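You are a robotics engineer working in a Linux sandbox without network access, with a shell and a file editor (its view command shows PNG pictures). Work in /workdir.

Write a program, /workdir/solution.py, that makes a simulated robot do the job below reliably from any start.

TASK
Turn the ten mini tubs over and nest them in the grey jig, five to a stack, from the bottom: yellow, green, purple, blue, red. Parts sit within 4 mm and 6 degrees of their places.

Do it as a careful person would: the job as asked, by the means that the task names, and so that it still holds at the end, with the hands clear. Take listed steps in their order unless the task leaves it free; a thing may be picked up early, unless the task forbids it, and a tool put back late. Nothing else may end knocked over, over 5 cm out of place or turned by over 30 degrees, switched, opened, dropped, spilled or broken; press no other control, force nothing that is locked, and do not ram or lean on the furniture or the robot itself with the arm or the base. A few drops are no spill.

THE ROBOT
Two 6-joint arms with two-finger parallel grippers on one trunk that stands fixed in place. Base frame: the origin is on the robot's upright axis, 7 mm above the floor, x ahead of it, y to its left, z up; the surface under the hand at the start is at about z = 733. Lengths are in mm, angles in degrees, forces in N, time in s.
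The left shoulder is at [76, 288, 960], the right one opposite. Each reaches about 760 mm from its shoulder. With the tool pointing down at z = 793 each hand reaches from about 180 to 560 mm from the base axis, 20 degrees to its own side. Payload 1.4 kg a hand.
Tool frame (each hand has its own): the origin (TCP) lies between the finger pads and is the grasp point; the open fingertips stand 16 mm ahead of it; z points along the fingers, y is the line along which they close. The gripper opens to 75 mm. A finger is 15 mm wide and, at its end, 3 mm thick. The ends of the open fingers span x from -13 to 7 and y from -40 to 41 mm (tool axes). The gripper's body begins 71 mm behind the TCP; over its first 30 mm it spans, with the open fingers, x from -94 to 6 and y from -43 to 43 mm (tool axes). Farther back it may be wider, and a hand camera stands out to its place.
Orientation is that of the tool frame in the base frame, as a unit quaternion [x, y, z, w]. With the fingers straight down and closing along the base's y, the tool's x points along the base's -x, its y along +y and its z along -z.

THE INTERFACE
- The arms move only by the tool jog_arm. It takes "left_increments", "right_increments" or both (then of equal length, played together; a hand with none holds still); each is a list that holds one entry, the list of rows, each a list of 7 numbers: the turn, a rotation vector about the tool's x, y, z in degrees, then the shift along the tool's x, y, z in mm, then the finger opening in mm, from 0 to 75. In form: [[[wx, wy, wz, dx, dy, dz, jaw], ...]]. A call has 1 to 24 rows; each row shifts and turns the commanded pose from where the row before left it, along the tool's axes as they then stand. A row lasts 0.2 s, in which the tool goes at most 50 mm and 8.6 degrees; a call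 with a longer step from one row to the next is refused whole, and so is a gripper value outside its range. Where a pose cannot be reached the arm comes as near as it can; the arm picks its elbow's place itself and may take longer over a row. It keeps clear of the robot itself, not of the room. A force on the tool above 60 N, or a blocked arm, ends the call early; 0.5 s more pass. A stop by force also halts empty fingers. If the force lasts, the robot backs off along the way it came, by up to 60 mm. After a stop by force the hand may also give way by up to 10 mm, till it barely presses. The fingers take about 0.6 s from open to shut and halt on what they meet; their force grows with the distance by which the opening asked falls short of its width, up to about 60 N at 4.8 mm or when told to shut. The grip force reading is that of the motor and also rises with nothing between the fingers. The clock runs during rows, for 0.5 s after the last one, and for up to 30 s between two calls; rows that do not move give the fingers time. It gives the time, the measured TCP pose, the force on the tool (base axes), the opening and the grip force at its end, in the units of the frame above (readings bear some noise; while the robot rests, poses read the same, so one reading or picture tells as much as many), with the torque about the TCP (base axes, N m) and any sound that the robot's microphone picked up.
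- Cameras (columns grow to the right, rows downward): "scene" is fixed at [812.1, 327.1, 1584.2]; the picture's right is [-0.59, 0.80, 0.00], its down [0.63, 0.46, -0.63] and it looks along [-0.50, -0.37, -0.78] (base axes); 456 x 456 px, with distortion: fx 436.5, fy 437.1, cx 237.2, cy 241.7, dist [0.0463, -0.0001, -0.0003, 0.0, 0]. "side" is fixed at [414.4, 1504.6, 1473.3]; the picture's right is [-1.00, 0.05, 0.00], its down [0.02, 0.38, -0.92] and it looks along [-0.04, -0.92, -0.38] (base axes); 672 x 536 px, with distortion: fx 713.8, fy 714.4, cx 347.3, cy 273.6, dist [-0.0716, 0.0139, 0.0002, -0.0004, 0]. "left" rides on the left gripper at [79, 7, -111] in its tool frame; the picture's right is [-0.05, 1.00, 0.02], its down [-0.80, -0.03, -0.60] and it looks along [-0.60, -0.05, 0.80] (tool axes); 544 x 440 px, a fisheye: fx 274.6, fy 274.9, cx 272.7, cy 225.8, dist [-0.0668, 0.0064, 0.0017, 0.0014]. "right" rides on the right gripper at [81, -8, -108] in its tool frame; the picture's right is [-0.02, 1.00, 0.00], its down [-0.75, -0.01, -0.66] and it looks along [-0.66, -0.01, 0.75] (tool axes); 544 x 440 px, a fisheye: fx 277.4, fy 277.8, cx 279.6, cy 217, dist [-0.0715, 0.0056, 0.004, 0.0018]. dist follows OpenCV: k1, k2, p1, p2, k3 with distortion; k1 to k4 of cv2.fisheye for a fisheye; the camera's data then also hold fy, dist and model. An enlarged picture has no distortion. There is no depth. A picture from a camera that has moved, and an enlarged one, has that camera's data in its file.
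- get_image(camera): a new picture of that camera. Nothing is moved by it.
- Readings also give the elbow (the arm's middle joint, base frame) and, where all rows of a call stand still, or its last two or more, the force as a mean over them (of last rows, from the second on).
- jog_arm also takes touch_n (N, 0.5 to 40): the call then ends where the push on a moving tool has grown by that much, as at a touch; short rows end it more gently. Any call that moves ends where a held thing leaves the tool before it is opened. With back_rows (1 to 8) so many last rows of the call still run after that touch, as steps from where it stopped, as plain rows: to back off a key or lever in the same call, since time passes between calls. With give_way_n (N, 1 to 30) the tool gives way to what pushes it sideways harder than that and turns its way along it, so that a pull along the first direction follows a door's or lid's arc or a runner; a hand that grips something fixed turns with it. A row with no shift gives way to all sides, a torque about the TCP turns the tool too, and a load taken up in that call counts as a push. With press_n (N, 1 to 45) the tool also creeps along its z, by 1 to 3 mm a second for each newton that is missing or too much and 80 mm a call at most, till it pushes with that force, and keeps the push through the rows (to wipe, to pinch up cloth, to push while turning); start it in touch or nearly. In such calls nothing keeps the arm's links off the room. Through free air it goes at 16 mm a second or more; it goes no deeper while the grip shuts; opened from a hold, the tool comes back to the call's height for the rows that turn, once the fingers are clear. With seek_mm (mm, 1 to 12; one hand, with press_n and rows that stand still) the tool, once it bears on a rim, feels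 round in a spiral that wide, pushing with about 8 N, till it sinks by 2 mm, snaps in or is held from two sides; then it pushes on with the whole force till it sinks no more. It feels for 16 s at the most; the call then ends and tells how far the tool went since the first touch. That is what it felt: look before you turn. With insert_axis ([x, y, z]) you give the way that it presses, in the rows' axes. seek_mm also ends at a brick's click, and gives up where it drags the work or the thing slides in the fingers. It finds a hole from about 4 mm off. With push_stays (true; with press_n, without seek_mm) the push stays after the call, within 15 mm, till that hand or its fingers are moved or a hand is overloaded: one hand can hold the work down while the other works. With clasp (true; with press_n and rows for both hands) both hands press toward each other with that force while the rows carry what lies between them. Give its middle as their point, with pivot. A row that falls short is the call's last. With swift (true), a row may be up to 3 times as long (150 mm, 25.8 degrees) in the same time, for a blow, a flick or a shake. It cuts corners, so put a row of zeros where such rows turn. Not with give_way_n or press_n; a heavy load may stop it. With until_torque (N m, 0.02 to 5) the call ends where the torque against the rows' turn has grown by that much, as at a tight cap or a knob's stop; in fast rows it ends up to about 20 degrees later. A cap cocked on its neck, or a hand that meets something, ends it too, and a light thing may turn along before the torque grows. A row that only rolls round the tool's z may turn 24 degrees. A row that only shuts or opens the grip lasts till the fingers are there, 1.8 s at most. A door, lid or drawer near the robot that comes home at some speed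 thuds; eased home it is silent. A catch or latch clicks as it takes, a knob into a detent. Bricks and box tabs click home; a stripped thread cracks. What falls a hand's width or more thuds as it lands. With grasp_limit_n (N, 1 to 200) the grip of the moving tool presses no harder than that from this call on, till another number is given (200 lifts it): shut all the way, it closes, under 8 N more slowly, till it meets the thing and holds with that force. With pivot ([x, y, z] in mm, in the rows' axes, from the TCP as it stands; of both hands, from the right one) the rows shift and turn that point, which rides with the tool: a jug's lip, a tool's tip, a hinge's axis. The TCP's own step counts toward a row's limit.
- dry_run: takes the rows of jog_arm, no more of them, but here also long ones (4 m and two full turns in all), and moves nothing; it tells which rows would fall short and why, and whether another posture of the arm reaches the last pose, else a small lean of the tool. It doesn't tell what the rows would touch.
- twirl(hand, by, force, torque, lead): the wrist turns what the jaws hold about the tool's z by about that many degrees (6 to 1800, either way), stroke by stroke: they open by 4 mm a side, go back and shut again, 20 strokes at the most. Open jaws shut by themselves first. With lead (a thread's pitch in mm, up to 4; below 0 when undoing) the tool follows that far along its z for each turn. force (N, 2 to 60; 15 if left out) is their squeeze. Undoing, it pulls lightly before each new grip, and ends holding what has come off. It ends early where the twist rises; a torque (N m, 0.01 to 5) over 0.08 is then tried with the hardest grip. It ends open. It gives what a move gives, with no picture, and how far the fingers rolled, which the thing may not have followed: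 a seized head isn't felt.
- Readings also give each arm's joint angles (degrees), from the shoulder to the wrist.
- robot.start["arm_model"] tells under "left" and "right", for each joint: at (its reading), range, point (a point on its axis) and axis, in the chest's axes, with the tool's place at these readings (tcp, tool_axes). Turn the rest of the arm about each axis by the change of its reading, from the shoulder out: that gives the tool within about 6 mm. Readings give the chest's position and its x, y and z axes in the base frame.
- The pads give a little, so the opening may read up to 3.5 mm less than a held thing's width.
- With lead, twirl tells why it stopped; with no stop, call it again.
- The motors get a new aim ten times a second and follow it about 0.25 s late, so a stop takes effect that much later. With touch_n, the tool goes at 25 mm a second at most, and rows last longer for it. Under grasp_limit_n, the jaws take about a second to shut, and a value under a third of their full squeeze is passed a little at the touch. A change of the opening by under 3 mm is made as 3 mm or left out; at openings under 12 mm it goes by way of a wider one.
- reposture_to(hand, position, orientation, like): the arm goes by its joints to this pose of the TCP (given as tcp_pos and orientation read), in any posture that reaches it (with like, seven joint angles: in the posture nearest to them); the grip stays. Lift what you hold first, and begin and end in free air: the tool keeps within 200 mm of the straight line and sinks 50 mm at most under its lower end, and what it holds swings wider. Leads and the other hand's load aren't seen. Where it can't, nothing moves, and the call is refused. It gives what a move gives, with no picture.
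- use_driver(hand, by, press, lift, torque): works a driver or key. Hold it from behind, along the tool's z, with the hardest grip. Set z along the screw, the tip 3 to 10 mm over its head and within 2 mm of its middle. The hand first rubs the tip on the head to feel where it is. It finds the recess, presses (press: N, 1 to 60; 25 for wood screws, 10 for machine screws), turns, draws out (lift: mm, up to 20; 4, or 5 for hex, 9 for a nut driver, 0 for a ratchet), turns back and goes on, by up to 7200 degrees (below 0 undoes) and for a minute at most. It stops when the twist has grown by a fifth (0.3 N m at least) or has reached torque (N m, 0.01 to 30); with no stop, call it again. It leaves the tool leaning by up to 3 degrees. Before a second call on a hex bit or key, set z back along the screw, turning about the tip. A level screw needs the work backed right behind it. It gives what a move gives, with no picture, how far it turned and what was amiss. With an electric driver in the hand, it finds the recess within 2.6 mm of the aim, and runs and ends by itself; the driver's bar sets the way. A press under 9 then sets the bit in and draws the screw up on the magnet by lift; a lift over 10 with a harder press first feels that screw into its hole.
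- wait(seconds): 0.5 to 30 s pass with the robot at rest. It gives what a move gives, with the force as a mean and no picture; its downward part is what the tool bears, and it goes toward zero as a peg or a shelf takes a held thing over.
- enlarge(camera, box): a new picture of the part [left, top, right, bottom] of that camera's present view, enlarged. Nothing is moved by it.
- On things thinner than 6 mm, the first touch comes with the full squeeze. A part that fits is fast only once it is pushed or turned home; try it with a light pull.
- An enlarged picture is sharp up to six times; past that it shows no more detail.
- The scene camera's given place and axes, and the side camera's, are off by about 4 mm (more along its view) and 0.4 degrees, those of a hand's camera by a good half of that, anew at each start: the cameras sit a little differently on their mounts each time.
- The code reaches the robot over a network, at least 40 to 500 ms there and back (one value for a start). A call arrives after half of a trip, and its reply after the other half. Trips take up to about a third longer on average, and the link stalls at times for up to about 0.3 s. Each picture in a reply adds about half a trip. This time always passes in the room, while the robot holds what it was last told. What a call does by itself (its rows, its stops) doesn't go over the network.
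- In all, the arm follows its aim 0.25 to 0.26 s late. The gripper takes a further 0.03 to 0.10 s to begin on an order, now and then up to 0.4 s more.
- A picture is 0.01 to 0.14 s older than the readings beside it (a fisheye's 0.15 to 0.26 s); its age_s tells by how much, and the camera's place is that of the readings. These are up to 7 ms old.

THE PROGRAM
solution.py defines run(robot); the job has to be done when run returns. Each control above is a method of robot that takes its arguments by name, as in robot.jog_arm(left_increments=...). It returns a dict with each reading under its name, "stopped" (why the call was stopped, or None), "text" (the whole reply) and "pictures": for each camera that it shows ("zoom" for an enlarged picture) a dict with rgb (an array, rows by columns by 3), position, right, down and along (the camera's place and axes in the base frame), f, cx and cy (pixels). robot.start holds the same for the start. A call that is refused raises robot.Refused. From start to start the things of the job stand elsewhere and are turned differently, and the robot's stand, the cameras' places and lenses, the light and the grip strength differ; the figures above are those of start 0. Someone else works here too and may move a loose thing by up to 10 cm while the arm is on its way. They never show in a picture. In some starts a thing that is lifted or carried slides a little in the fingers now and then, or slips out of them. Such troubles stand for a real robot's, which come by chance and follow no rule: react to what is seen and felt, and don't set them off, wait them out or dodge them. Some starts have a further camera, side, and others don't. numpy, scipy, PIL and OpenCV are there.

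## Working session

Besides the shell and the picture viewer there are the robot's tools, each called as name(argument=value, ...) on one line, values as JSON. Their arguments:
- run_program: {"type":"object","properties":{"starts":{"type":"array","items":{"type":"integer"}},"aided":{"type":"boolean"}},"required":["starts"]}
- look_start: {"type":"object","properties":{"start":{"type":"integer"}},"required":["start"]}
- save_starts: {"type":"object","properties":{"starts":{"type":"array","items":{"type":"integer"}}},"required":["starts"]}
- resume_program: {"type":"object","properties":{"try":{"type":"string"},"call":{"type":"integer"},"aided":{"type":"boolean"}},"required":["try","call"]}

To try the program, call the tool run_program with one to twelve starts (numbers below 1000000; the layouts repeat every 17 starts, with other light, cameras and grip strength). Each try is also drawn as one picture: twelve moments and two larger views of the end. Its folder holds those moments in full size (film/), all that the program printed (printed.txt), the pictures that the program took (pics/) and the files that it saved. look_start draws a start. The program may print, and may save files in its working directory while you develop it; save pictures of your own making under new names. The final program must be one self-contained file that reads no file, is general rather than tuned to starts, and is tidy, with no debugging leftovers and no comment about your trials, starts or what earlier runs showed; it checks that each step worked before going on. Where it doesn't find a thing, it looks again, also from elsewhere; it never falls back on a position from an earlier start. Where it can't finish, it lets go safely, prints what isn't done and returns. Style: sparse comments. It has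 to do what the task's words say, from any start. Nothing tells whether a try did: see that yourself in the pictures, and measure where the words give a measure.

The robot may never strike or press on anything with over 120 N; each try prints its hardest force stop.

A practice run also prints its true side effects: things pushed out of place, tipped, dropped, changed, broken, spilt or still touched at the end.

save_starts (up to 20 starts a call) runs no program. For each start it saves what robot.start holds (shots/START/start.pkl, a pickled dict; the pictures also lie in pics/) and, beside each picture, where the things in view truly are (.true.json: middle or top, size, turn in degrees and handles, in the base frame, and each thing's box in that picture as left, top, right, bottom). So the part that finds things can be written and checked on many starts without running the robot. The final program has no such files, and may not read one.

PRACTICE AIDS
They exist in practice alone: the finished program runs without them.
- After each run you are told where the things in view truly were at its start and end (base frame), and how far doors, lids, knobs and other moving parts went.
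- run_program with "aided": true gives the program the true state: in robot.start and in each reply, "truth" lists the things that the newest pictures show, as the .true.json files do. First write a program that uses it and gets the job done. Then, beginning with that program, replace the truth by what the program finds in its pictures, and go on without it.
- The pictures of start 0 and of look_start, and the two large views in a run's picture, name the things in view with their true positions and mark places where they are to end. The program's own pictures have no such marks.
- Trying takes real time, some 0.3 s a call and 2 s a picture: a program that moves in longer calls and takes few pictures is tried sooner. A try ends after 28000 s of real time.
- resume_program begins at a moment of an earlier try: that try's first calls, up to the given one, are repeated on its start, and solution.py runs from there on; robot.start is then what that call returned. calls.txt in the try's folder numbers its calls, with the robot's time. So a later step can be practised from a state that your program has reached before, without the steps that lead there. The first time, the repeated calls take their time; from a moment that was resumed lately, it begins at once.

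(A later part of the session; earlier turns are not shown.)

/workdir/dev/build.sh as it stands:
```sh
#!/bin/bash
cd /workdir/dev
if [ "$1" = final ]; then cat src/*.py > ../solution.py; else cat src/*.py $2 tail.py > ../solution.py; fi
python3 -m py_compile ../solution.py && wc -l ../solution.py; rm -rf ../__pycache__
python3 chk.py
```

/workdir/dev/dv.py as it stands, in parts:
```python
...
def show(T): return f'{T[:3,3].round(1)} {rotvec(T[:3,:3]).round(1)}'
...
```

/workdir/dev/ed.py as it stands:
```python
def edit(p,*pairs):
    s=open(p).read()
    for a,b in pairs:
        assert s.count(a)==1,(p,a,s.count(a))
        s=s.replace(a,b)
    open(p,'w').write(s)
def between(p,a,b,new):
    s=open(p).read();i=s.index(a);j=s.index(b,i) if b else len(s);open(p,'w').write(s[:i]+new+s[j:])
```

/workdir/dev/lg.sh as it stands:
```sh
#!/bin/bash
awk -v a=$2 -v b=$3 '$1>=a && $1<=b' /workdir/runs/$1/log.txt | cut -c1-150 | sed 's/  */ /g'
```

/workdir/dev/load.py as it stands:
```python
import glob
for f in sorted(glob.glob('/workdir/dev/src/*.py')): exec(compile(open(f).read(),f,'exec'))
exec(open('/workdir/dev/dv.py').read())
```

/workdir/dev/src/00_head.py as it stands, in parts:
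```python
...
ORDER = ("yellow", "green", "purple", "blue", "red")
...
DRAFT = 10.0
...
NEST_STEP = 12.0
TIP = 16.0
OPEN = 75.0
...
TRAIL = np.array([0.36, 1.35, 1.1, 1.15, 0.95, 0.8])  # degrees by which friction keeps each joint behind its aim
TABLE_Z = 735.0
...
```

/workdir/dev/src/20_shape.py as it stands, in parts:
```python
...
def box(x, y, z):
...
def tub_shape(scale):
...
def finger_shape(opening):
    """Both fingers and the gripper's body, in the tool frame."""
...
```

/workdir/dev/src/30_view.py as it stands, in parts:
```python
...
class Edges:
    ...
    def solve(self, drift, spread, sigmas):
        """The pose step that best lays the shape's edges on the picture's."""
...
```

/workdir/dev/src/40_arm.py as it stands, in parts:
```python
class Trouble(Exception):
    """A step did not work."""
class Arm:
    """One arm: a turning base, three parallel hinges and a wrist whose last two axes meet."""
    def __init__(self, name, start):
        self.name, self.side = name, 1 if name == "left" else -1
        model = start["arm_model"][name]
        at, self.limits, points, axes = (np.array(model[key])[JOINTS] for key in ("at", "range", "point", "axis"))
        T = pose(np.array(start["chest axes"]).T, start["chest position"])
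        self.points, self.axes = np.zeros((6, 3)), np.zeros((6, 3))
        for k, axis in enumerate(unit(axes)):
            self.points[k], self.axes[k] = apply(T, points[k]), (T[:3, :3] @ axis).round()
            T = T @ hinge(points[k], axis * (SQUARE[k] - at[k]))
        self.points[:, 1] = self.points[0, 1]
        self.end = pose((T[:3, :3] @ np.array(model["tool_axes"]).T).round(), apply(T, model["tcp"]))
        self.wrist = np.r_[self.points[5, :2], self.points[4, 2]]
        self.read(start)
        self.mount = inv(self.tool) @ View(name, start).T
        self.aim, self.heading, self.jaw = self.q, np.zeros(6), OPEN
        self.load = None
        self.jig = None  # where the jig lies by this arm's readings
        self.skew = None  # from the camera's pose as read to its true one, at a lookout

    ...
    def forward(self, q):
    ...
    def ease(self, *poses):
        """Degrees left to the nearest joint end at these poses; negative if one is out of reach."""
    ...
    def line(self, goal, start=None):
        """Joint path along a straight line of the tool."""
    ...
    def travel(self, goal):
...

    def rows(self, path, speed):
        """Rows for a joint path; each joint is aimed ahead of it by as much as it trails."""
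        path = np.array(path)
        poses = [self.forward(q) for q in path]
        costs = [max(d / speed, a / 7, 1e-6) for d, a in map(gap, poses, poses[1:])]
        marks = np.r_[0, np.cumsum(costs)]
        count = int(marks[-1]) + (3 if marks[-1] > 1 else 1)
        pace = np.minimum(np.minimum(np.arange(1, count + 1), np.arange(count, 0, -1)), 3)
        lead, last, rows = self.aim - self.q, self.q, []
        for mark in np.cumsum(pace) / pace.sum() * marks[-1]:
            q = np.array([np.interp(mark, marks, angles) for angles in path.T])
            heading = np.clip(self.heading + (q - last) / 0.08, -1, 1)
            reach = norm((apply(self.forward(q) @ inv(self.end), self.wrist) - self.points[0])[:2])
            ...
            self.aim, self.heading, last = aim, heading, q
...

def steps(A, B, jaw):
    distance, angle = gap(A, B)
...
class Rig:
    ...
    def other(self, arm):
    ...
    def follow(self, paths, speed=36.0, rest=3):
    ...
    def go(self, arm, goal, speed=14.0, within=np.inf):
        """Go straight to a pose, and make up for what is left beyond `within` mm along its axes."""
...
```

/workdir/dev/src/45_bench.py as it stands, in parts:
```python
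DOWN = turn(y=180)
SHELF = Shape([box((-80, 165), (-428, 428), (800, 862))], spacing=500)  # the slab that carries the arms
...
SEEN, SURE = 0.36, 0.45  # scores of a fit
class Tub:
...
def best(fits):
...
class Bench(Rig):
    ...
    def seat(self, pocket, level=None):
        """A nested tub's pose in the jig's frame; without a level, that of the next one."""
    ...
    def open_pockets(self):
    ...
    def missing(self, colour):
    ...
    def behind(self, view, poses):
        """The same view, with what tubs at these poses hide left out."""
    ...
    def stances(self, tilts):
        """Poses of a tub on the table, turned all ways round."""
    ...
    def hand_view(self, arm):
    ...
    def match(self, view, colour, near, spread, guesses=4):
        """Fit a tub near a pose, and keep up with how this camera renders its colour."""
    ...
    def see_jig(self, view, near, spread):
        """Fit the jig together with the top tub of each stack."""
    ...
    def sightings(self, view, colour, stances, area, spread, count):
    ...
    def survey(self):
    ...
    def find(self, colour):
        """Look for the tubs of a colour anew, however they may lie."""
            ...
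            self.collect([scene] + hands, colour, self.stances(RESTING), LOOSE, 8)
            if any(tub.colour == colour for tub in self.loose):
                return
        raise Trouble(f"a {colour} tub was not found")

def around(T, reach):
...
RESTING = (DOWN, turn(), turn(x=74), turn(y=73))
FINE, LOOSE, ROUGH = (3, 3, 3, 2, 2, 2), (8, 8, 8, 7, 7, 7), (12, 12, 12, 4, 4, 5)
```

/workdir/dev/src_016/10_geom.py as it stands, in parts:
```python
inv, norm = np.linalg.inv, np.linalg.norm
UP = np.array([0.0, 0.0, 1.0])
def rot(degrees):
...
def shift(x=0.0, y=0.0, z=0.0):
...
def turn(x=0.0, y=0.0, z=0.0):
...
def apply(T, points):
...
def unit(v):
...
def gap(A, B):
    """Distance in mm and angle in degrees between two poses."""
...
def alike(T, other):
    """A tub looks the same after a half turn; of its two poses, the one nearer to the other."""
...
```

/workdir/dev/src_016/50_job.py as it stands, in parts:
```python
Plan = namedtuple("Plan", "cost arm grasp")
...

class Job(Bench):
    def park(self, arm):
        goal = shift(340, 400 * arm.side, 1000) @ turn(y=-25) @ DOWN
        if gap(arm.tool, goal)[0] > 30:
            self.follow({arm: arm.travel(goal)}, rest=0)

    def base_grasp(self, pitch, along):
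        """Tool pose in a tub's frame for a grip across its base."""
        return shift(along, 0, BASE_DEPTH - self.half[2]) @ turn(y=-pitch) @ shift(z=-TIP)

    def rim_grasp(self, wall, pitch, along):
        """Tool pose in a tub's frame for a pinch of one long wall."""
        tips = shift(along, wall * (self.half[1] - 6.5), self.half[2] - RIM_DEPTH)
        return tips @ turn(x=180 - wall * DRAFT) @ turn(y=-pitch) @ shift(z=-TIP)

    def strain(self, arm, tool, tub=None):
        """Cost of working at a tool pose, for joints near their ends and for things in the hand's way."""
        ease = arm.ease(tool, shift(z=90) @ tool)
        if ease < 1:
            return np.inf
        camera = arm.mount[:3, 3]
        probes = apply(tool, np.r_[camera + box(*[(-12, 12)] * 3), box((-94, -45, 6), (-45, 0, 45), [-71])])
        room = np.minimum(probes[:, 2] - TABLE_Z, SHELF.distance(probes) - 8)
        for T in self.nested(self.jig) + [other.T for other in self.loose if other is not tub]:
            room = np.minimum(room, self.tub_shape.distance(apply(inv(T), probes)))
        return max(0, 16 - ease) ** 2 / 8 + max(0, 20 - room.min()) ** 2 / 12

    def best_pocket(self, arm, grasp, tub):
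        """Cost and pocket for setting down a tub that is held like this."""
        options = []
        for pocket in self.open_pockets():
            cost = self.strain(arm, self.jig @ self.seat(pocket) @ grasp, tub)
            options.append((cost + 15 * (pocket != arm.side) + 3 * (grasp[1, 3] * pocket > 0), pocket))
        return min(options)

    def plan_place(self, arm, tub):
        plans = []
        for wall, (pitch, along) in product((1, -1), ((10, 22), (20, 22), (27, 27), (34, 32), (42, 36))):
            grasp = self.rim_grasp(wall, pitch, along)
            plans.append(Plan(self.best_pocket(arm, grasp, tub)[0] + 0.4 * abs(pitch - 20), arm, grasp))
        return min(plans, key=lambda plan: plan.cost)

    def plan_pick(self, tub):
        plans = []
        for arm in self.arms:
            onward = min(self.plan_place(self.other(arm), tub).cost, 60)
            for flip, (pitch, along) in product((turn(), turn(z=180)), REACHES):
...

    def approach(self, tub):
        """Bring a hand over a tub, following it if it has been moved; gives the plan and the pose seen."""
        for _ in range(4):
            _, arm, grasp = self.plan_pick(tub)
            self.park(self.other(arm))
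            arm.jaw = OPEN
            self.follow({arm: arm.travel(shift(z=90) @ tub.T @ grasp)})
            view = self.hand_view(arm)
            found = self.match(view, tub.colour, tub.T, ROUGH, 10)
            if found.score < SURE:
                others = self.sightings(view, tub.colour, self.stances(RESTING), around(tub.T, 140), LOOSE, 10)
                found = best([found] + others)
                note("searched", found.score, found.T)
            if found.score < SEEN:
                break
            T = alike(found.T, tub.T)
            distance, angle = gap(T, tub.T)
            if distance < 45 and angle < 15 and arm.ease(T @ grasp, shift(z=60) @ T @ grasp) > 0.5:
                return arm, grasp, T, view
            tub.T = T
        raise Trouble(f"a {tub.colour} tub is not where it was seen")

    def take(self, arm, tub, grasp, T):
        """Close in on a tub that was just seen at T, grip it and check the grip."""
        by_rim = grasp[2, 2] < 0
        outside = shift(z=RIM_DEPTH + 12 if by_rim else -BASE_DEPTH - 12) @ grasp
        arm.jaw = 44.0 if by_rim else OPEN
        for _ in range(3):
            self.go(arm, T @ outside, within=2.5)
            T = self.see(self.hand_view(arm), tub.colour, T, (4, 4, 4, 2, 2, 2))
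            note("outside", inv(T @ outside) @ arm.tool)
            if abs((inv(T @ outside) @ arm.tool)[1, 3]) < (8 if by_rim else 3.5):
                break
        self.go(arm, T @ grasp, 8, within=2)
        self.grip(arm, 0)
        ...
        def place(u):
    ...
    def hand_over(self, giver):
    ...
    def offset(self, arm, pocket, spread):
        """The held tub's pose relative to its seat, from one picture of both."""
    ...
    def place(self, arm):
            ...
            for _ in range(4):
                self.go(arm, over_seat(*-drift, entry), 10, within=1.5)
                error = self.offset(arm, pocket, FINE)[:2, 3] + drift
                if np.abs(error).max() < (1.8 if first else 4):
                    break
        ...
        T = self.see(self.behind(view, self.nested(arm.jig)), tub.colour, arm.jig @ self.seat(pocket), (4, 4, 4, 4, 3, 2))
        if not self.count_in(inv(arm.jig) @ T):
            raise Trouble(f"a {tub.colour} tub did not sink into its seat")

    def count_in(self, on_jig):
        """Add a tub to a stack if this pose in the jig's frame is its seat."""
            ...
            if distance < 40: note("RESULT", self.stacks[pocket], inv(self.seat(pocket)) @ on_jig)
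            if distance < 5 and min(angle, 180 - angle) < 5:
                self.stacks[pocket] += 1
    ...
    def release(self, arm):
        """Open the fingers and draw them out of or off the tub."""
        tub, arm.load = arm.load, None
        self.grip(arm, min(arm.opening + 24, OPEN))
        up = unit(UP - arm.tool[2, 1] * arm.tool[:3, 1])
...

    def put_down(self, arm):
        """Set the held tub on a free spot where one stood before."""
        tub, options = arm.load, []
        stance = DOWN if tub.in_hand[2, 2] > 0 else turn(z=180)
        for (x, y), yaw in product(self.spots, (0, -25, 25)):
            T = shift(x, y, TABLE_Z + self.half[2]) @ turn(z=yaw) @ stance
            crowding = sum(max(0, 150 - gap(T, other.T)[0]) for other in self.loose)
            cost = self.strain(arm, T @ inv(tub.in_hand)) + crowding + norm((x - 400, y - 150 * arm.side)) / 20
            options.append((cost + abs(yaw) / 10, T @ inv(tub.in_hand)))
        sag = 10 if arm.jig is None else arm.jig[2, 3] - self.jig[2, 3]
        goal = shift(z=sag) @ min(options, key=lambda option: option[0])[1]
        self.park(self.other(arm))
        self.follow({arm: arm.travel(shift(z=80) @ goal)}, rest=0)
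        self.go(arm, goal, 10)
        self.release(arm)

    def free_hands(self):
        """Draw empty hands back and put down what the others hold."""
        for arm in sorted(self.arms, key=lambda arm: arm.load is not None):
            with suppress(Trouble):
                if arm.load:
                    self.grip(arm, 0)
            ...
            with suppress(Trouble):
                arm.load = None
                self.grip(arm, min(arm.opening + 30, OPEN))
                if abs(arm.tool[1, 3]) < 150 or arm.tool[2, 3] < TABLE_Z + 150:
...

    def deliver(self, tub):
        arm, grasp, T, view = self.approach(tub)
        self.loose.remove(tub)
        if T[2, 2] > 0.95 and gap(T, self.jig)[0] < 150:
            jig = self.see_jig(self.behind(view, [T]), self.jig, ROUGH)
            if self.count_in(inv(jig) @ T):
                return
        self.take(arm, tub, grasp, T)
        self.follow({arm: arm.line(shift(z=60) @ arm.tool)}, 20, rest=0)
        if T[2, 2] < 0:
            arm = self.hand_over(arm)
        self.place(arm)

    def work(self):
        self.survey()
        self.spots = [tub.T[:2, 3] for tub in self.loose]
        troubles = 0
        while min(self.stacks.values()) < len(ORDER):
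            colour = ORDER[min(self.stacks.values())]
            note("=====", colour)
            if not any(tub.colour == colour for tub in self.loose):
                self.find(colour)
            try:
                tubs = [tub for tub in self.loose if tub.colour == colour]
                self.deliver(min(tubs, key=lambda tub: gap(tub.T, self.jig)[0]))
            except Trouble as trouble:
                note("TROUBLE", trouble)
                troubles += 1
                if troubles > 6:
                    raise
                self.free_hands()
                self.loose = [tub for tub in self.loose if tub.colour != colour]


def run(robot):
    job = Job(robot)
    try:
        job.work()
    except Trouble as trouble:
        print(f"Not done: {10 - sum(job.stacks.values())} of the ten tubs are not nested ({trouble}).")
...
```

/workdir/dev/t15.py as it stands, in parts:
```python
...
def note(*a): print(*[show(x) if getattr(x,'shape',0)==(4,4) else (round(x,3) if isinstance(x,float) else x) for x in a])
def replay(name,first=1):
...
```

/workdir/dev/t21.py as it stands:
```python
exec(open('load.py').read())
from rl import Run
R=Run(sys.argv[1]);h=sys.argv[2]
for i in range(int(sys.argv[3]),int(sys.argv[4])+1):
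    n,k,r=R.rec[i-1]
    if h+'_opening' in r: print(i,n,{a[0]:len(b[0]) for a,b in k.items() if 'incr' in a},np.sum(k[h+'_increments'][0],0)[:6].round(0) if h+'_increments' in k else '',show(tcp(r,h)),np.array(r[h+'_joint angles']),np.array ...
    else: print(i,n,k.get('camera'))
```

```bash
cd /workdir/dev && python3 t21.py 016_start5 right 31 60 | grep -v get_image | sed 's/  */ /g' | cut -c1-190; ./lg.sh 016_start5 32 59 | grep "offset jig" | cut -c1-90
```

```text
31 jog_arm {'r': 21} [ 73. 14. -43. -14. -212. 174.] [497.1 -53.9 850.6] [-12.6 160.5 15.9] [26.7 45.5 0. 71.2 42.2 86.5 18.3] [-0. 0. 0.] 6.1
33 jog_arm {'r': 10} [-2. -5. -1. 9. 28. 34.] [496.8 -20.5 821.4] [-14.4 155.5 17.8] [30.4 46.8 0. 76.9 30.1 88.2 20.2] [ 1. -0. 1.] 6.1
35 jog_arm {'r': 4} [ -1. -1. 0. -7. 7. -21.] [493.8 -19.9 820.5] [-14.1 155.9 17.7] [30.5 46.6 0. 77.3 30.3 88.1 20.6] [ 4. 2. -0.] 6.1
36 jog_arm {'r': 4} [-1. -1. 0. -9. 6. -8.] [493.1 -19.9 820.6] [-13.7 156.1 17.8] [30.5 46.6 0. 77.4 30.3 88.1 21. ] [2. 1. 0.] 6.1
37 jog_arm {'r': 4} [ 0. -1. -2. -8. 0. -5.] [493.6 -18.8 821.8] [-14.1 155.9 17.7] [30.7 46.5 0. 77.2 30.4 88.2 20.7] [ 1. 0. -0.] 6.1
39 jog_arm {'r': 4} [-2. -0. 1. 0. -2. -1.] [495.6 -19.6 830.6] [-13.9 155. 18.4] [30.4 45.3 0. 77.5 30.2 88. 20.6] [ 5. 3. -0.] 6.1
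41 jog_arm {'r': 8} [ 1. 2. 0. 20. -12. 34.] [500.1 -17.6 824.6] [-14.2 153.4 19.2] [30.4 45.6 0. 78.9 27.1 88. 20.4] [-0. 1. 1.] 6.1
43 jog_arm {'r': 4} [ 0. 1. 2. 1. 0. -22.] [494.6 -22.7 821.2] [-13.3 155. 18.7] [30.1 45.5 0. 79.6 27.9 87.8 20.8] [3. 3. 0.] 6.1
44 jog_arm {'r': 4} [ 1. -0. -2. -1. -2. -6.] [492.7 -24.1 819.9] [-13.5 155.2 18.4] [30.1 45.4 0. 80. 28.1 87.9 20.7] [5. 2. 1.] 6.1
45 jog_arm {'r': 4} [ -1. -2. -0. -14. 7. -10.] [490.8 -25.1 823.8] [-13.5 155.6 18.3] [30.1 44.8 0. 80. 29. 87.9 20.7] [2. 1. 1.] 6.1
47 jog_arm {'r': 4} [-1. -0. 0. -5. 2. -3.] [491.8 -24.8 828.4] [-13.6 155.7 18.5] [30. 44.7 0. 79. 30.1 87.6 20.5] [-0. 0. 0.] 6.1
48 jog_arm {'r': 4} [-1. -1. -0. -4. 1. 8.] [491.4 -24.1 827.9] [-14.1 155.7 18.9] [30. 44.8 0. 79. 30. 87.3 20.4] [-1. 1. -0.] 6.1
49 jog_arm {'r': 4} [ 2. -1. 1. -3. -4. 2.] [495.3 -23.1 829.2] [-13.6 154.9 19.2] [29.9 44.8 0. 78.9 29.2 87.5 20.6] [1. 0. 0.] 6.1
51 jog_arm {'r': 8} [ -0. 3. -1. 28. -10. 28.] [499. -23.4 823.6] [-13.4 153.8 19.6] [29.7 45. 0. 80.3 26.5 87.3 20.4] [-1. 1. 0.] 6.1
53 jog_arm {'r': 4} [ -1. 0. 1. -8. 17. -21.] [493.8 -21.8 825.7] [-13.6 154.8 19.8] [30. 44.9 0. 79.7 28.2 87. 20.7] [-3. -2. 1.] 6.1
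54 jog_arm {'r': 4} [ 3. 2. -0. 11. -9. 12.] [492.5 -22.4 825.4] [-13.5 155.4 19.4] [30. 45. 0. 79.4 29. 87.2 20.8] [-4. -3. 0.] 6.1
56 jog_arm {'r': 4} [ -1. -2. -1. -5. 6. -10.] [489.2 -18.9 825.2] [-14.3 155.6 19.3] [30.6 44.9 0. 79.5 29. 87.2 20.8] [ 3. 1. -0.] 6.1
58 jog_arm {'r': 8} [ 1. 2. -0. 15. -15. 29.] [493.7 -20.4 811. ] [-14.4 154.8 19. ] [30.3 46.4 0. 80.5 26. 87.6 20.3] [-1. 0. 1.] 6.1
60 jog_arm {'r': 3} [0. 0. 0. 0. 0. 0.] [493.6 -20.1 811. ] [-14.4 154.8 18.9] [30.4 46.4 0. 80.5 26. 87.6 20.3] [ 0. -0. 2.] 30.3
 32 t94 fit offset jig 0.501 0.675 0.519 [5.4 29.6 9.3][-1.9 -4.9 1.4]
 32 t94 fit offset jig 0.523 0.674 0.519 [0.1 0.1 -0.1][0.0 -0.1 0.0]
 34 t97 fit offset jig 0.545 0.716 0.596 [-0.9 1.2 6.0][0.0 0.2 -0.6]
 34 t97 fit offset jig 0.554 0.716 0.596 [-0.0 -0.0 0.1][-0.0 -0.0 -0.0]
 38 t103 fit offset jig 0.543 0.704 0.597 [1.1 -0.5 2.7][0.1 -0.2 0.1]
 38 t103 fit offset jig 0.546 0.704 0.597 [-0.0 -0.0 0.1][-0.0 -0.0 -0.0]
 40 t105 fit offset jig 0.543 0.706 0.624 [1.9 -1.8 0.1][0.2 -0.1 -0.3]
 40 t105 fit offset jig 0.544 0.705 0.624 [0.0 -0.0 0.0][0.0 -0.0 -0.0]
 42 t109 fit offset jig 0.537 0.7 0.643 [-1.1 -0.1 -2.2][0.0 0.1 -0.2]
 42 t109 fit offset jig 0.539 0.701 0.645 [0.0 0.0 0.0][0.0 -0.0 -0.0]
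 46 t114 fit offset jig 0.541 0.694 0.549 [0.4 0.0 1.8][-0.0 0.2 0.3]
 46 t114 fit offset jig 0.542 0.695 0.549 [-0.0 -0.0 0.0][-0.0 -0.0 -0.0]
 50 t120 fit offset jig 0.539 0.702 0.609 [1.5 -1.5 -0.6][-0.1 -0.1 -0.3]
 50 t120 fit offset jig 0.54 0.702 0.609 [0.0 -0.0 -0.0][0.0 -0.0 -0.0]
 52 t123 fit offset jig 0.527 0.691 0.627 [-1.9 1.6 -2.2][0.2 0.3 0.2]
 52 t123 fit offset jig 0.531 0.692 0.627 [0.0 0.0 -0.0][0.0 0.0 0.0]
 55 t127 fit offset jig 0.54 0.699 0.582 [-2.0 2.4 0.5][-0.3 -0.1 0.2]
 55 t127 fit offset jig 0.543 0.699 0.582 [-0.0 -0.0 0.0][-0.0 0.0 0.0]
 57 t130 fit offset jig 0.522 0.672 0.576 [1.2 -0.0 2.0][0.1 -0.2 0.1]
 57 t130 fit offset jig 0.525 0.673 0.576 [-0.0 -0.0 -0.0][-0.0 0.0 -0.0]
 59 t133 fit offset jig 0.555 0.706 0.573 [-0.7 -1.5 -1.5][0.1 0.2 -0.1]
 59 t133 fit offset jig 0.557 0.706 0.573 [-0.0 0.0 -0.0][0.0 0.0 0.0]
```

```bash
cd /workdir/dev && cat > x2.py <<'E'


def _rows_new(self, path, speed):
    path = np.array(path)
    poses = [self.forward(q) for q in path]
    costs = [max(d / speed, a / 7, 1e-6) for d, a in map(gap, poses, poses[1:])]
    marks = np.r_[0, np.cumsum(costs)]
    count = int(marks[-1]) + (3 if marks[-1] > 1 else 1)
    pace = np.minimum(np.minimum(np.arange(1, count + 1), np.arange(count, 0, -1)), 3)
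    lead, last, rows = self.aim - self.q, self.q, []
    def trail(q):
        reach = norm((apply(self.forward(q) @ inv(self.end), self.wrist) - self.points[0])[:2])
        return TRAIL * [1, max(reach / 350, 0.7), 1, 1, 1, 1]
    if not hasattr(self, "drag"): self.drag = {1: np.ones(6), -1: np.ones(6)}
    now = {}
    for way in (1, -1):
        seen = np.where(self.heading == way, np.clip(way * lead / trail(self.q), 0.4, 1.9), self.drag[way])
        self.drag[way] += GAIN * (seen - self.drag[way])
        now[way] = seen
    for mark in np.cumsum(pace) / pace.sum() * marks[-1]:
        q = np.array([np.interp(mark, marks, angles) for angles in path.T])
        heading = np.clip(self.heading + (q - last) / 0.06, -1, 1)
        lead = lead + (np.where(q > last, now[1], -now[-1]) * trail(q) - lead) * np.minimum(np.abs(q - last) / 0.12, 1)
        aim = np.clip(q + lead, self.limits[:, 0] + 0.5, self.limits[:, 1] - 0.5)
        rows += steps(self.forward(self.aim), self.forward(aim), self.jaw)
        self.aim, self.heading, last = aim, heading, q
    return rows
_rows_old = Arm.rows
def run(robot):
    global GAIN
    job = Job(robot); data = []
    for name, f, GAIN in (("old", _rows_old, 0), ("g1", _rows_new, 1.0), ("g.3", _rows_new, 0.3)):
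        Arm.rows = f
        rng = np.random.default_rng(1)
        for x, pitch in ((330, 10), (450, 20), (580, 30)):
            homes = {arm: shift(x, 220 * arm.side, 870) @ turn(y=-pitch) @ DOWN for arm in job.arms}
            job.follow({arm: arm.travel(shift(z=50) @ T) for arm, T in homes.items()})
            for k in range(15):
                kind = ("up", "down", "fine", "fine2", "down2")[k % 5]
                goals = {}
                for arm, T in homes.items():
                    d = rng.normal(size=3)
                    if kind == "up": goals[arm] = shift(*(d * 8 + [0, 0, 45])) @ T @ turn(*rng.normal(size=3) * 2)
                    if kind == "down": goals[arm] = T
                    if kind[:4] == "fine": goals[arm] = shift(*d * 2.5) @ arm.tool @ turn(*rng.normal(size=3) * .5)
                    if kind == "down2": goals[arm] = shift(*(d + [0, 0, -18])) @ arm.tool
                job.follow({arm: arm.line(G) for arm, G in goals.items()}, 10)
                for arm, G in goals.items(): data.append((name, x, kind, arm.tool[:3, 3] - G[:3, 3], arm.q - arm.solve(G)))
    import pickle; pickle.dump(data, open("data.pkl", "wb"))
E
./build.sh dev x2.py
```

```text
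1212 ../solution.py
unused []
```

run_program(starts=[5,3,9,12])

```text
start 5: the program ran to its end; ended at 341 s after 144 calls; force stops 0; side effects: none; picture: runs/017_start5/film.png
truly, at the start (base frame, mm): 
truly, at the end (base frame, mm):

start 3: the program ran to its end; ended at 301 s after 144 calls; force stops 0; side effects: none; picture: runs/017_start3/film.png
truly, at the start (base frame, mm): 
truly, at the end (base frame, mm):

start 9: the program ran to its end; ended at 302 s after 144 calls; force stops 0; side effects: none; picture: runs/017_start9/film.png
truly, at the start (base frame, mm): 
truly, at the end (base frame, mm):

start 12: the program ran to its end; ended at 307 s after 144 calls; force stops 0; side effects: none; picture: runs/017_start12/film.png
truly, at the start (base frame, mm): 
truly, at the end (base frame, mm):
```

```bash
cd /workdir/dev && cat > t23.py <<'E'
import pickle,glob,numpy as np,sys,collections
np.set_printoptions(precision=1,suppress=True,linewidth=200)
D=collections.defaultdict(list)
for f in glob.glob(f'/workdir/runs/{sys.argv[1]}_*/data.pkl'):
    for n,x,k,e,q in pickle.load(open(f,'rb')): D[k,x,n].append(np.r_[e,q])
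names=list(dict.fromkeys(k[2] for k in D))
for k in dict.fromkeys(k[:2] for k in sorted(D)):
    print(k,' | '.join(f"{n} rms{np.sqrt((np.array(D[(*k,n)])[:,:3]**2).mean(0))} max{np.abs(np.array(D[(*k,n)])[:,:3]).max(0)}" for n in names))
E
python3 t23.py 017
```

```text
('down', 330) old rms[1.4 1.3 2. ] max[3.  2.5 4. ] | g1 rms[0.8 0.8 0.8] max[1.9 2.  2.2] | g.3 rms[1.  0.6 0.8] max[2.7 1.3 1.8]
('down', 450) old rms[1.6 1.2 3.1] max[5.4 2.5 5.5] | g1 rms[1.  1.  1.4] max[2.4 2.3 2.8] | g.3 rms[1.  0.9 1.3] max[3.  1.9 3.4]
('down', 580) old rms[1.8 1.6 5.3] max[4.2 3.  7.9] | g1 rms[1.2 1.2 2. ] max[3.3 2.4 5.5] | g.3 rms[1.3 1.1 2.1] max[3.9 2.5 6.8]
('down2', 330) old rms[1.6 0.8 2.2] max[3.5 1.8 4. ] | g1 rms[1.1 0.7 1.1] max[2.7 2.2 2.9] | g.3 rms[0.8 0.6 1. ] max[2.1 1.5 2.4]
('down2', 450) old rms[1.7 0.6 3.2] max[3.4 1.6 5.9] | g1 rms[1.  0.6 1.3] max[1.7 1.4 3. ] | g.3 rms[0.8 0.5 1.1] max[1.8 1.2 2.1]
('down2', 580) old rms[1.4 0.6 4. ] max[2.6 1.3 8.9] | g1 rms[1.  0.7 1.7] max[2.4 1.9 3.5] | g.3 rms[1.  0.9 2.1] max[2.4 2.5 4.6]
('fine', 330) old rms[1.6 0.6 1.7] max[3.8 1.4 3.9] | g1 rms[1.2 0.7 1.3] max[3.3 1.4 2.3] | g.3 rms[1.2 0.8 1.1] max[2.7 1.4 2.6]
('fine', 450) old rms[1.4 0.8 1.5] max[4.8 2.  3.8] | g1 rms[1.1 0.6 1.2] max[3.  1.3 2.4] | g.3 rms[0.9 0.8 1.2] max[2.  2.1 2.9]
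('fine', 580) old rms[1.3 1.2 2. ] max[3.7 3.1 4.6] | g1 rms[1.2 0.9 1.8] max[2.3 1.8 5.3] | g.3 rms[1.  0.8 1.5] max[2.3 1.7 3.9]
('fine2', 330) old rms[1.1 0.8 1.1] max[2.3 1.4 2.1] | g1 rms[1.4 0.8 0.9] max[5.2 1.9 2.9] | g.3 rms[1.2 0.7 0.9] max[4.4 1.9 1.7]
('fine2', 450) old rms[1.4 0.9 2.1] max[3.1 2.1 6.6] | g1 rms[0.8 0.9 1.1] max[1.8 2.  3.3] | g.3 rms[0.8 0.9 0.8] max[1.6 2.3 1.6]
('fine2', 580) old rms[1.2 1.2 2.7] max[3.2 2.1 7.6] | g1 rms[0.9 1.4 1.6] max[3.  2.8 3.4] | g.3 rms[1.1 1.2 1.8] max[3.  2.8 3.9]
('up', 330) old rms[1.4 1.  2.7] max[3.6 2.7 4.9] | g1 rms[1.3 0.8 1.2] max[2.6 1.9 2.8] | g.3 rms[1.9 0.8 1.8] max[5.  1.8 4.6]
('up', 450) old rms[1.4 1.3 3.6] max[3.6 3.3 7.1] | g1 rms[1.2 1.2 1.1] max[2.5 2.8 2.2] | g.3 rms[0.6 1.1 1.2] max[1.9 2.1 3.8]
('up', 580) old rms[1.1 1.4 6.3] max[ 2.6  3.3 11.3] | g1 rms[1.5 0.9 3.1] max[4.  2.1 8. ] | g.3 rms[1.2 0.6 2.1] max[3.2 1.4 5.4]
```

```bash
cd /workdir/dev && python3 - <<'E'
from ed import *
p='src/40_arm.py'
between(p,'    def rows(','def steps(','''    def trail(self, q):
        """The joints' usual friction in this posture; the shoulder's grows with its load."""
        reach = norm((apply(self.forward(q) @ inv(self.end), self.wrist) - self.points[0])[:2])
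        return TRAIL * [1, max(reach / 350, 0.7), 1, 1, 1, 1]

    def rows(self, path, speed):
        """Rows for a joint path; each joint is aimed ahead of it by as much as it has lately trailed."""
        path = np.array(path)
        poses = [self.forward(q) for q in path]
        costs = [max(d / speed, a / 7, 1e-6) for d, a in map(gap, poses, poses[1:])]
        marks = np.r_[0, np.cumsum(costs)]
        count = int(marks[-1]) + (3 if marks[-1] > 1 else 1)
        pace = np.minimum(np.minimum(np.arange(1, count + 1), np.arange(count, 0, -1)), 3)
        lead, last, rows = self.aim - self.q, self.q, []
        ways = np.array([[1], [-1]])
        felt = np.where(self.heading == ways, np.clip(ways * lead / self.trail(last), 0.4, 1.9), self.friction)
        self.friction += 0.3 * (felt - self.friction)
        for mark in np.cumsum(pace) / pace.sum() * marks[-1]:
            q = np.array([np.interp(mark, marks, angles) for angles in path.T])
            wanted = np.where(q > last, felt[0], -felt[1]) * self.trail(q)
            lead = lead + (wanted - lead) * np.minimum(np.abs(q - last) / 0.12, 1)
            aim = np.clip(q + lead, self.limits[:, 0] + 0.5, self.limits[:, 1] - 0.5)
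            rows += steps(self.forward(self.aim), self.forward(aim), self.jaw)
            self.aim, self.heading, last = aim, np.clip(self.heading + (q - last) / 0.06, -1, 1), q
        return rows


''')
edit(p,("        self.load = None\n","        self.friction = np.ones((2, 6))  # as a share of the usual, for either way of turning\n        self.load = None\n"))

p='src/50_job.py'
between(p,'Plan = ','class Job','''Plan = namedtuple("Plan", "cost arm grasp way", defaults=[None])  # with a way, the tub is shoved along it
BASE_DEPTH, RIM_DEPTH = 22.0, 20.0
PITCHES = (-20, -10, 0, 10, 20, 27, 34, 42)
FLIPS = (turn(), turn(z=180))
OPEN_HAND, SHUT_HAND = finger_shape(OPEN).points, finger_shape(20).points


def cheapest(options):
    return min(options, key=lambda option: option[0])


''')
between(p,'    def base_grasp(','    def approach(','''    def base_grasp(self, pitch, along):
        """Tool pose in a tub's frame for a grip across its base, so far from its middle."""
        return shift(along - 5 * np.sign(pitch), 0, BASE_DEPTH - self.half[2]) @ turn(y=-pitch) @ shift(z=-TIP)

    def rim_grasp(self, wall, pitch):
        """Tool pose in a tub's frame for a pinch of one long wall."""
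        tips = shift(np.interp(pitch, (-20, 10, 42), (-15, 20, 35)), wall * (self.half[1] - 6.5), self.half[2] - RIM_DEPTH)
        return tips @ turn(x=180 - wall * DRAFT) @ turn(y=-pitch) @ shift(z=-TIP)

    def strain(self, arm, tool, tub, hand=SHUT_HAND):
        """Cost of working at a tool pose, for joints near their ends and for things in the hand's way."""
        if tool[2, 2] > -0.6 or (ease := arm.ease(tool, shift(z=90) @ tool)) < 1:
            return np.inf
        probes = apply(tool, np.r_[arm.mount[:3, 3] + box(*[(-16, 16)] * 3), hand])
        shelf = min(SHELF.distance(probes + height * UP).min() for height in (0, 45, 90))
        if shelf < 6:
            return np.inf
        room = min(shelf - 6, probes[:, 2].min() - TABLE_Z + 10, self.room(probes[:8], tub), self.room(probes, tub) + 14)
        return max(0, 16 - ease) ** 2 / 8 + max(0, 18 - room) ** 2 / 10

    def crowding(self, T, tub):
        """Cost of a tub's standing at T."""
        return max(0, 20 - self.room(apply(T, self.tub_shape.points[::3]), tub)) ** 2 / 10

    def best_pocket(self, arm, grasp, tub):
        """Cost and pocket for setting down a tub that is held like this."""
        options = []
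        for pocket in self.open_pockets():
            cost = self.strain(arm, self.jig @ self.seat(pocket) @ shift(z=NEST_STEP) @ grasp, tub)
            options.append((cost + 15 * (pocket != arm.side) + 3 * (grasp[1, 3] * pocket > 0), pocket))
        return min(options)

    def plan_place(self, arm, tub):
        grasps = [(self.rim_grasp(wall, pitch), pitch) for wall in (1, -1) for pitch in PITCHES if pitch > 0]
        return cheapest(Plan(self.best_pocket(arm, G, tub)[0] + 0.4 * abs(pitch - 20), arm, G) for G, pitch in grasps)

    def grasps(self, arm, tub):
        """The ways to grip a tub, each with the cost of getting it into the jig from there."""
        if tub.T[2, 2] < 0:
            onward = min(self.plan_place(self.other(arm), tub).cost, 60)
            for pitch, along in product(PITCHES, (0, 15, -15)):
                yield self.base_grasp(pitch, along), onward + 0.3 * abs(pitch - 15) + 0.6 * abs(along)
        else:
            for pitch, wall in product(PITCHES, (1, -1)):
                grasp = self.rim_grasp(wall, pitch)
                yield grasp, min(self.best_pocket(arm, grasp, tub)[0], 60) + 0.3 * abs(pitch - 15)

    def plan_pick(self, tub):
        plans = []
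        for arm in self.arms:
            for (grasp, cost), flip in product(self.grasps(arm, tub), FLIPS):
                tool = tub.T @ flip @ grasp
                strain = self.strain(arm, tool, tub, OPEN_HAND if tub.T[2, 2] < 0 else SHUT_HAND)
                if strain < 50 and abs(tub.T[2, 2]) > 0.7:
                    cost += strain + 8 * tool[0, 0] - arm.side * (tool[1, 3] - self.jig[1, 3]) / 15
                    plans.append(Plan(cost + self.whim(), arm, flip @ grasp))
        plan = cheapest(plans) if plans and self.setbacks % 4 < 3 else self.plan_shove(tub)
        if plan.cost == np.inf:
            raise Trouble(f"a {tub.colour} tub is out of reach")
        note("plan", plan.arm.name, plan.cost, plan.grasp, plan.way, "tub", tub.T)
        return plan

    def whim(self):
        """A chance cost, so that a plan which has failed is not just repeated."""
        return 1.5 * min(self.setbacks, 4) * self.chance.normal()

    def plan_shove(self, tub):
        """Tip over a tub that lies on its side, or drag one by its base to where there is more room."""
        opening = tub.T[:3, 2]
        if abs(opening[2]) < 0.7:
            way = -75 * unit(opening * [1, 1, 0])
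            points = apply(tub.T, self.tub_shape.points)
            top = points[points[:, 2] > points[:, 2].max() - 8].mean(0)
            way *= 1 if opening[2] > -0.2 else -1
            touches = [top - 0.3 * way - 12 * UP]
        else:
            ways = [length * rot([0, 0, angle])[:, 0] for length in (45, 80) for angle in range(0, 360, 20)]
            ends = [shift(*way) @ tub.T for way in ways]
            costs = [self.crowding(T, tub) / 4 + norm((T[:2, 3] - (430, 0)) * (0.6, 0.2)) + self.whim() for T in ends]
            way = ways[np.argmin(costs)]
            touches = [apply(tub.T, (0, 0, -self.half[2])) + reach * unit(way) - 7 * UP for reach in (5, 20)]
        plans = []
        for arm, touch, pitch, yaw in product(self.arms, touches, (-30, *PITCHES, 50), (0, -45, 45, -90, 90)):
            out = touch - arm.points[0]
            tool = shift(*touch) @ turn(z=np.degrees(np.arctan2(out[1], out[0]))) @ turn(y=-pitch)
            tool = tool @ DOWN @ turn(z=yaw) @ shift(z=-TIP)
            cost = self.strain(arm, tool, tub) + self.strain(arm, shift(*way) @ tool, tub)
            plans.append(Plan(cost + abs(pitch - 10) / 3 + abs(yaw) / 10 + self.whim(), arm, inv(tub.T) @ tool, way))
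        return cheapest(plans)

''')
between(p,'    def approach(','    def take(','''    def approach(self, tub):
        """Bring a hand over a tub, following it if it has been moved; gives the plan and the pose seen."""
        for _ in range(4):
            plan = self.plan_pick(tub)
            arm = plan.arm
            self.park(self.other(arm))
            arm.jaw = OPEN
            self.follow({arm: arm.travel(shift(z=90) @ tub.T @ plan.grasp)})
            view = self.hand_view(arm)
            found = self.match(view, tub.colour, tub.T, ROUGH, 10)
            if found.score < SURE:
                others = self.sightings(view, tub.colour, self.stances(RESTING), around(tub.T, 140), LOOSE, 10)
                found = best([found] + others)
                note("searched", found.score, found.T)
            if found.score < SEEN:
                break
            planned, tub.T = tub.T, alike(found.T, tub.T)
            distance, angle = gap(tub.T, planned)
            hand = OPEN_HAND if plan.way is None and tub.T[2, 2] < 0 else SHUT_HAND
            if distance < 45 and angle < 15 and self.strain(arm, tub.T @ plan.grasp, tub, hand) < np.inf:
                return plan, view
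        raise Trouble(f"a {tub.colour} tub is not where it was seen")

    def shove(self, arm, tool, way):
        arm.jaw = 14.0
        self.go(arm, shift(z=25) @ tool, within=4)
        self.go(arm, tool, 6)
        self.go(arm, shift(*way) @ tool, 10)
        self.go(arm, shift(z=70) @ arm.tool)

''')
edit(p,("self.go(arm, T @ outside, within=2.5)","self.go(arm, T @ outside, within=(6, 3, 6))"),("self.go(arm, T @ grasp, 8, within=2)","self.go(arm, T @ grasp, 8, within=(5, 2, 3))"),
 ('''entry), 10, within=1.5)
                error = self.offset(arm, pocket, FINE)[:2, 3] + drift
                if np.abs(error).max() < (1.8 if first else 4):''','''entry), 10, within=3)
                error = self.offset(arm, pocket, FINE)[:2, 3] + drift
                if np.abs(error).max() < (2.5 if first else 4):'''),
 ("if distance < 5 and min(angle","if distance < 5.5 and min(angle"),
 ('''        if not self.count_in(inv(arm.jig) @ T):
''','''        if not self.count_in(inv(arm.jig) @ T):
            self.loose.append(Tub(tub.colour, self.jig @ inv(arm.jig) @ T))
'''),
 ("        tub, arm.load = arm.load, None\n","        arm.load = None\n"))
between(p,'    def put_down(','    def free_hands(','''    def put_down(self, arm):
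        """Set the held tub on a free spot where one stood before."""
        tub, options = arm.load, []
        stance = turn() if tub.in_hand[2, 2] > 0 else turn(x=180)
        for spot, yaw in product(self.spots, range(0, 360, 20)):
            T = spot @ turn(z=yaw) @ stance
            crowding = self.crowding(T, tub)
            for pitch in (0, -7, 7, -15, 15) if crowding < 60 else ():
                tool = shift(z=TABLE_Z + self.half[2] + abs(pitch) - T[2, 3]) @ T @ turn(y=pitch) @ inv(tub.in_hand)
                options.append((self.strain(arm, tool, tub, OPEN_HAND) + 2 * crowding + abs(pitch), tool))
        cost, tool = cheapest(options + [(np.inf, None)])
        if cost == np.inf:
            raise Trouble(f"there is no place to put a {tub.colour} tub down")
        sag = 10 if arm.jig is None else arm.jig[2, 3] - self.jig[2, 3]
        note("put down", cost, tool @ tub.in_hand, sag)
        self.park(self.other(arm))
        self.follow({arm: arm.travel(shift(z=80) @ tool)}, rest=0)
        self.go(arm, shift(z=sag) @ tool, 10)
        self.release(arm)

''')
between(p,'    def deliver(','def run(','''    def deliver(self, tub):
        try:
            (_, arm, grasp, way), view = self.approach(tub)
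        finally:
            self.loose.remove(tub)
        if tub.T[2, 2] > 0.95 and gap(tub.T, self.jig)[0] < 150:
            jig = self.see_jig(self.behind(view, [tub.T]), self.jig, ROUGH)
            if self.count_in(inv(jig) @ tub.T):
                return
        if way is not None:
            self.shove(arm, tub.T @ grasp, way)
            raise Trouble(f"a {tub.colour} tub could not be gripped where it lay")
        self.take(arm, tub, grasp, tub.T)
        self.follow({arm: arm.line(shift(z=60) @ arm.tool)}, 20, rest=0)
        if tub.T[2, 2] < 0:
            arm = self.hand_over(arm)
        self.place(arm)

    def work(self):
        self.survey()
        self.spots = [tub.T for tub in self.loose]
        while min(self.stacks.values()) < len(ORDER):
            colour = ORDER[min(self.stacks.values())]
            note("=====", colour)
            try:
                if self.missing(colour):
                    self.find(colour)
                tubs = [tub for tub in self.loose if tub.colour == colour]
                self.deliver(min(tubs, key=lambda tub: gap(tub.T, self.jig)[0]))
                self.setbacks = 0
            except Trouble as trouble:
                note("TROUBLE", trouble)
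                self.setbacks += 1
                if self.setbacks > 5:
                    raise
                self.free_hands()


''')
edit(p,('''class Job(Bench):
''','''class Job(Bench):
    def __init__(self, robot):
        super().__init__(robot)
        self.spots, self.setbacks, self.chance = [], 0, np.random.default_rng(0)

'''))
edit('src/45_bench.py',('''            if any(tub.colour == colour for tub in self.loose):
                return
        raise Trouble(f"a {colour} tub was not found")''','''            if not self.missing(colour):
                return
        if all(tub.colour != colour for tub in self.loose):
            raise Trouble(f"a {colour} tub was not found")'''))
E
./build.sh; python3 --version; ls ../shots; cat > t24.py <<'E'
from t15 import *
import t15
for name in sys.argv[1:]:
    R,j=replay(name);t15.note=lambda *a:None
    j.survey();print(name,show(j.jig))
    for k,c in enumerate(ORDER):
        for tub in sorted([t for t in j.loose if t.colour==c],key=lambda tub: gap(tub.T, j.jig)[0]):
            t=time.time();p=j.plan_pick(tub);tool=tub.T@p.grasp
            print('  ',c,tub.T[:2,3].round(),p.arm.name,round(p.cost),'tilt',round(np.degrees(np.arccos(-tool[2,2]))),'strain',round(j.strain(p.arm,tool,tub,OPEN_HAND if p.way is None else SHUT_HAND)),'along',apply(p.grasp,(0,0,TIP))[0].round(),p.way,'place',round(j.plan_place(j.other(p.arm),tub).cost),round(time.time()-t,1))
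            j.loose.remove(tub);j.stacks[j.open_pockets()[0]]+=1
E
python3 t24.py 016_start{0,14,2}
```

```text
1230 ../solution.py
unused []
Python 3.13.15
0
1
10
11
12
13
14
15
16
2
3
4
5
6
7
8
9
016_start0 [405.9 -80.  739.6] [ 0.  -0.  -7.3]
   yellow [474. 131.] left -20 tilt 10 strain 0 along -5.0 None place 0 0.0
   yellow [ 431. -402.] right -9 tilt 10 strain 0 along 5.0 None place 18 0.0
   green [ 211. -149.] right 4 tilt 0 strain 0 along -0.0 [80.  0.  0.] place 0 0.2
   green [328. 321.] left -33 tilt 8 strain 0 along -5.0 None place 0 0.0
   purple [ 462. -265.] right -18 tilt 11 strain 0 along 5.0 None place 0 0.0
   purple [284. 144.] left -18 tilt 1 strain 0 along 0.0 None place 0 0.0
   blue [ 227. -297.] right -14 tilt 11 strain 0 along -5.0 None place 0 0.0
   blue [511. 255.] left -29 tilt 10 strain 0 along -5.0 None place 0 0.0
   red [257.  -1.] left -2 tilt 20 strain 0 along 5.0 None place 0 0.1
   red [ 214. -420.] right -4 tilt 11 strain 0 along -5.0 None place 18 0.0
016_start14 [462.2 -82.6 741.1] [  0.   -0.  -13.8]
   yellow [556. 104.] left -16 tilt 26 strain 0 along 5.0 None place 0 0.0
   yellow [ 418. -454.] right -11 tilt 9 strain 0 along 5.0 None place 20 0.0
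   green [ 313. -137.] right -5 tilt 21 strain 0 along -5.0 None place 0 0.0
   green [387. 325.] left -33 tilt 10 strain 0 along 5.0 None place 0 0.0
   purple [ 437. -310.] right -21 tilt 11 strain 0 along 5.0 None place 0 0.0
   purple [396. 167.] left -22 tilt 10 strain 0 along -5.0 None place 0 0.0
   blue [ 277. -265.] right -12 tilt 10 strain 0 along -5.0 None place 0 0.0
   blue [628. 236.] left -22 tilt 34 strain 0 along -5.0 None place 0 0.0
   red [318.  21.] left -10 tilt 11 strain 0 along -5.0 None place 0 0.1
   red [ 241. -433.] right -2 tilt 10 strain 0 along -5.0 None place 21 0.0
016_start2 [ 574.5 -112.9  740. ] [  0.    0.  -12.2]
   yellow [640.  71.] left -9 tilt 43 strain 1 along 5.0 None place 0 0.0
   yellow [ 637. -464.] right 11 tilt 34 strain 3 along -5.0 None place 32 0.0
   green [ 421. -180.] right 0 tilt 11 strain 0 along -5.0 None place 6 0.0
   green [540. 301.] left -33 tilt 20 strain 0 along 5.0 None place 0 0.0
   purple [ 542. -324.] right -13 tilt 20 strain 0 along -5.0 None place 7 0.0
   purple [469. 172.] left -24 tilt 12 strain 0 along 5.0 None place 0 0.0
   blue [ 378. -334.] right -13 tilt 10 strain 0 along 5.0 None place 8 0.0
   blue [693. 236.] left -19 tilt 43 strain 2 along -5.0 None place 0 0.0
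   red [452.  12.] left -4 tilt 0 strain 2 along 0.0 None place 0 0.1Traceback (most recent call last):
  File "/workdir/dev/t24.py", line 9, in <module>
    print('  ',c,tub.T[:2,3].round(),p.arm.name,round(p.cost),'tilt',round(np.degrees(np.arccos(-tool[2,2]))),'strain',round(j.strain(p.arm,tool,tub,OPEN_HAND if p.way is None else SHUT_HAND)),'along',apply(p.grasp,(0,0,TIP))[0].round(),p.way,'place',round(j.plan_place(j.other(p.arm),tub).cost),round(time.time()-t,1))
                                                                                                                                                                                                                                                           ~~~~~^^^^^^^^^^^^^^^^^^^^^^^^^^^^^^^^^^^^^^^
OverflowError: cannot convert float infinity to integer
```

```bash
cd /workdir/dev && python3 - <<'E'
from ed import *
edit('src/50_job.py',("options.append((self.strain(arm, tool, tub, OPEN_HAND) + 2 * crowding + abs(pitch), tool))","cost = self.strain(arm, tool, tub, OPEN_HAND) + 2 * crowding + abs(pitch) + abs(T[1, 3]) / 10\n                options.append((cost, tool))"))
E
./build.sh
```

```text
1231 ../solution.py
unused []
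```

run_program(starts=[0,2,3,14])

```text
start 0: the program ran to its end; ended at 807 s after 355 calls; force stops 0; side effects: none; picture: runs/018_start0/film.png
truly, at the start (base frame, mm): 
truly, at the end (base frame, mm): mini tub middle [401.0, -143.0, 767.0], turned -7.0 degrees; mini tub middle [415.0, -17.0, 767.0], turned -7.0 degrees; mini tub middle [415.0, -17.0, 779.0], turned 173.0 degrees; mini tub middle [401.0, -143.0, 779.0], turned -7.0 degrees; mini tub middle [401.0, -143.0, 791.0], turned -7.0 degrees; mini tub middle [415.0, -17.0, 791.0], turned -7.0 degrees; mini tub middle [415.0, -17.0, 803.0], turned -7.0 degrees; mini tub middle [401.0, -143.0, 803.0], turned -7.0 degrees; mini tub middle [415.0, -17.0, 815.0], turned 173.0 degrees; mini tub middle [401.0, -143.0, 814.0], turned -7.0 degrees

start 2: the program ran to its end; ended at 702 s after 333 calls; force stops 0; side effects: none; picture: runs/018_start2/film.png
truly, at the start (base frame, mm): 
truly, at the end (base frame, mm): mini tub middle [560.0, -171.0, 777.0], turned -12.0 degrees; mini tub middle [586.0, -49.0, 777.0], turned -12.0 degrees; mini tub middle [586.0, -49.0, 789.0], turned 168.0 degrees; mini tub middle [560.0, -171.0, 789.0], turned -12.0 degrees; mini tub middle [560.0, -171.0, 800.0], turned -12.0 degrees; mini tub middle [586.0, -49.0, 801.0], turned -12.0 degrees; mini tub middle [586.0, -49.0, 813.0], turned -12.0 degrees; mini tub middle [560.0, -171.0, 812.0], turned -12.0 degrees; mini tub middle [560.0, -171.0, 824.0], turned 168.0 degrees; mini tub middle [586.0, -49.0, 825.0], turned -12.0 degrees

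start 3: the program ran to its end; ended at 607 s after 312 calls; force stops 0; side effects: none; picture: runs/018_start3/film.png
truly, at the start (base frame, mm): 
truly, at the end (base frame, mm): mini tub middle [551.0, -34.0, 774.0], turned 0.0 degrees; mini tub middle [551.0, 93.0, 774.0], turned 1.0 degrees; mini tub middle [551.0, 93.0, 786.0], turned -179.0 degrees; mini tub middle [551.0, -34.0, 786.0], turned 0.0 degrees; mini tub middle [551.0, -34.0, 798.0], turned 0.0 degrees; mini tub middle [551.0, 93.0, 798.0], turned 1.0 degrees; mini tub middle [551.0, 93.0, 810.0], turned 1.0 degrees; mini tub middle [551.0, -34.0, 810.0], turned 0.0 degrees; mini tub middle [551.0, -34.0, 823.0], turned 180.0 degrees; mini tub middle [551.0, 93.0, 823.0], turned 1.0 degrees

start 14: the program ran to its end; ended at 826 s after 422 calls; force stops 0; side effects: none; picture: runs/018_start14/film.png
truly, at the start (base frame, mm): 
truly, at the end (base frame, mm): mini tub middle [443.0, -144.0, 770.0], turned -13.0 degrees; mini tub middle [471.0, -29.0, 770.0], turned -13.0 degrees; mini tub middle [471.0, -29.0, 782.0], turned 167.0 degrees; mini tub middle [443.0, -144.0, 782.0], turned -13.0 degrees; mini tub middle [443.0, -144.0, 793.0], turned -13.0 degrees; mini tub middle [471.0, -29.0, 793.0], turned -13.0 degrees; mini tub middle [471.0, -29.0, 804.0], turned -13.0 degrees; mini tub middle [443.0, -144.0, 805.0], turned -13.0 degrees; mini tub middle [443.0, -144.0, 816.0], turned 167.0 degrees; mini tub middle [471.0, -29.0, 816.0], turned -13.0 degrees
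```

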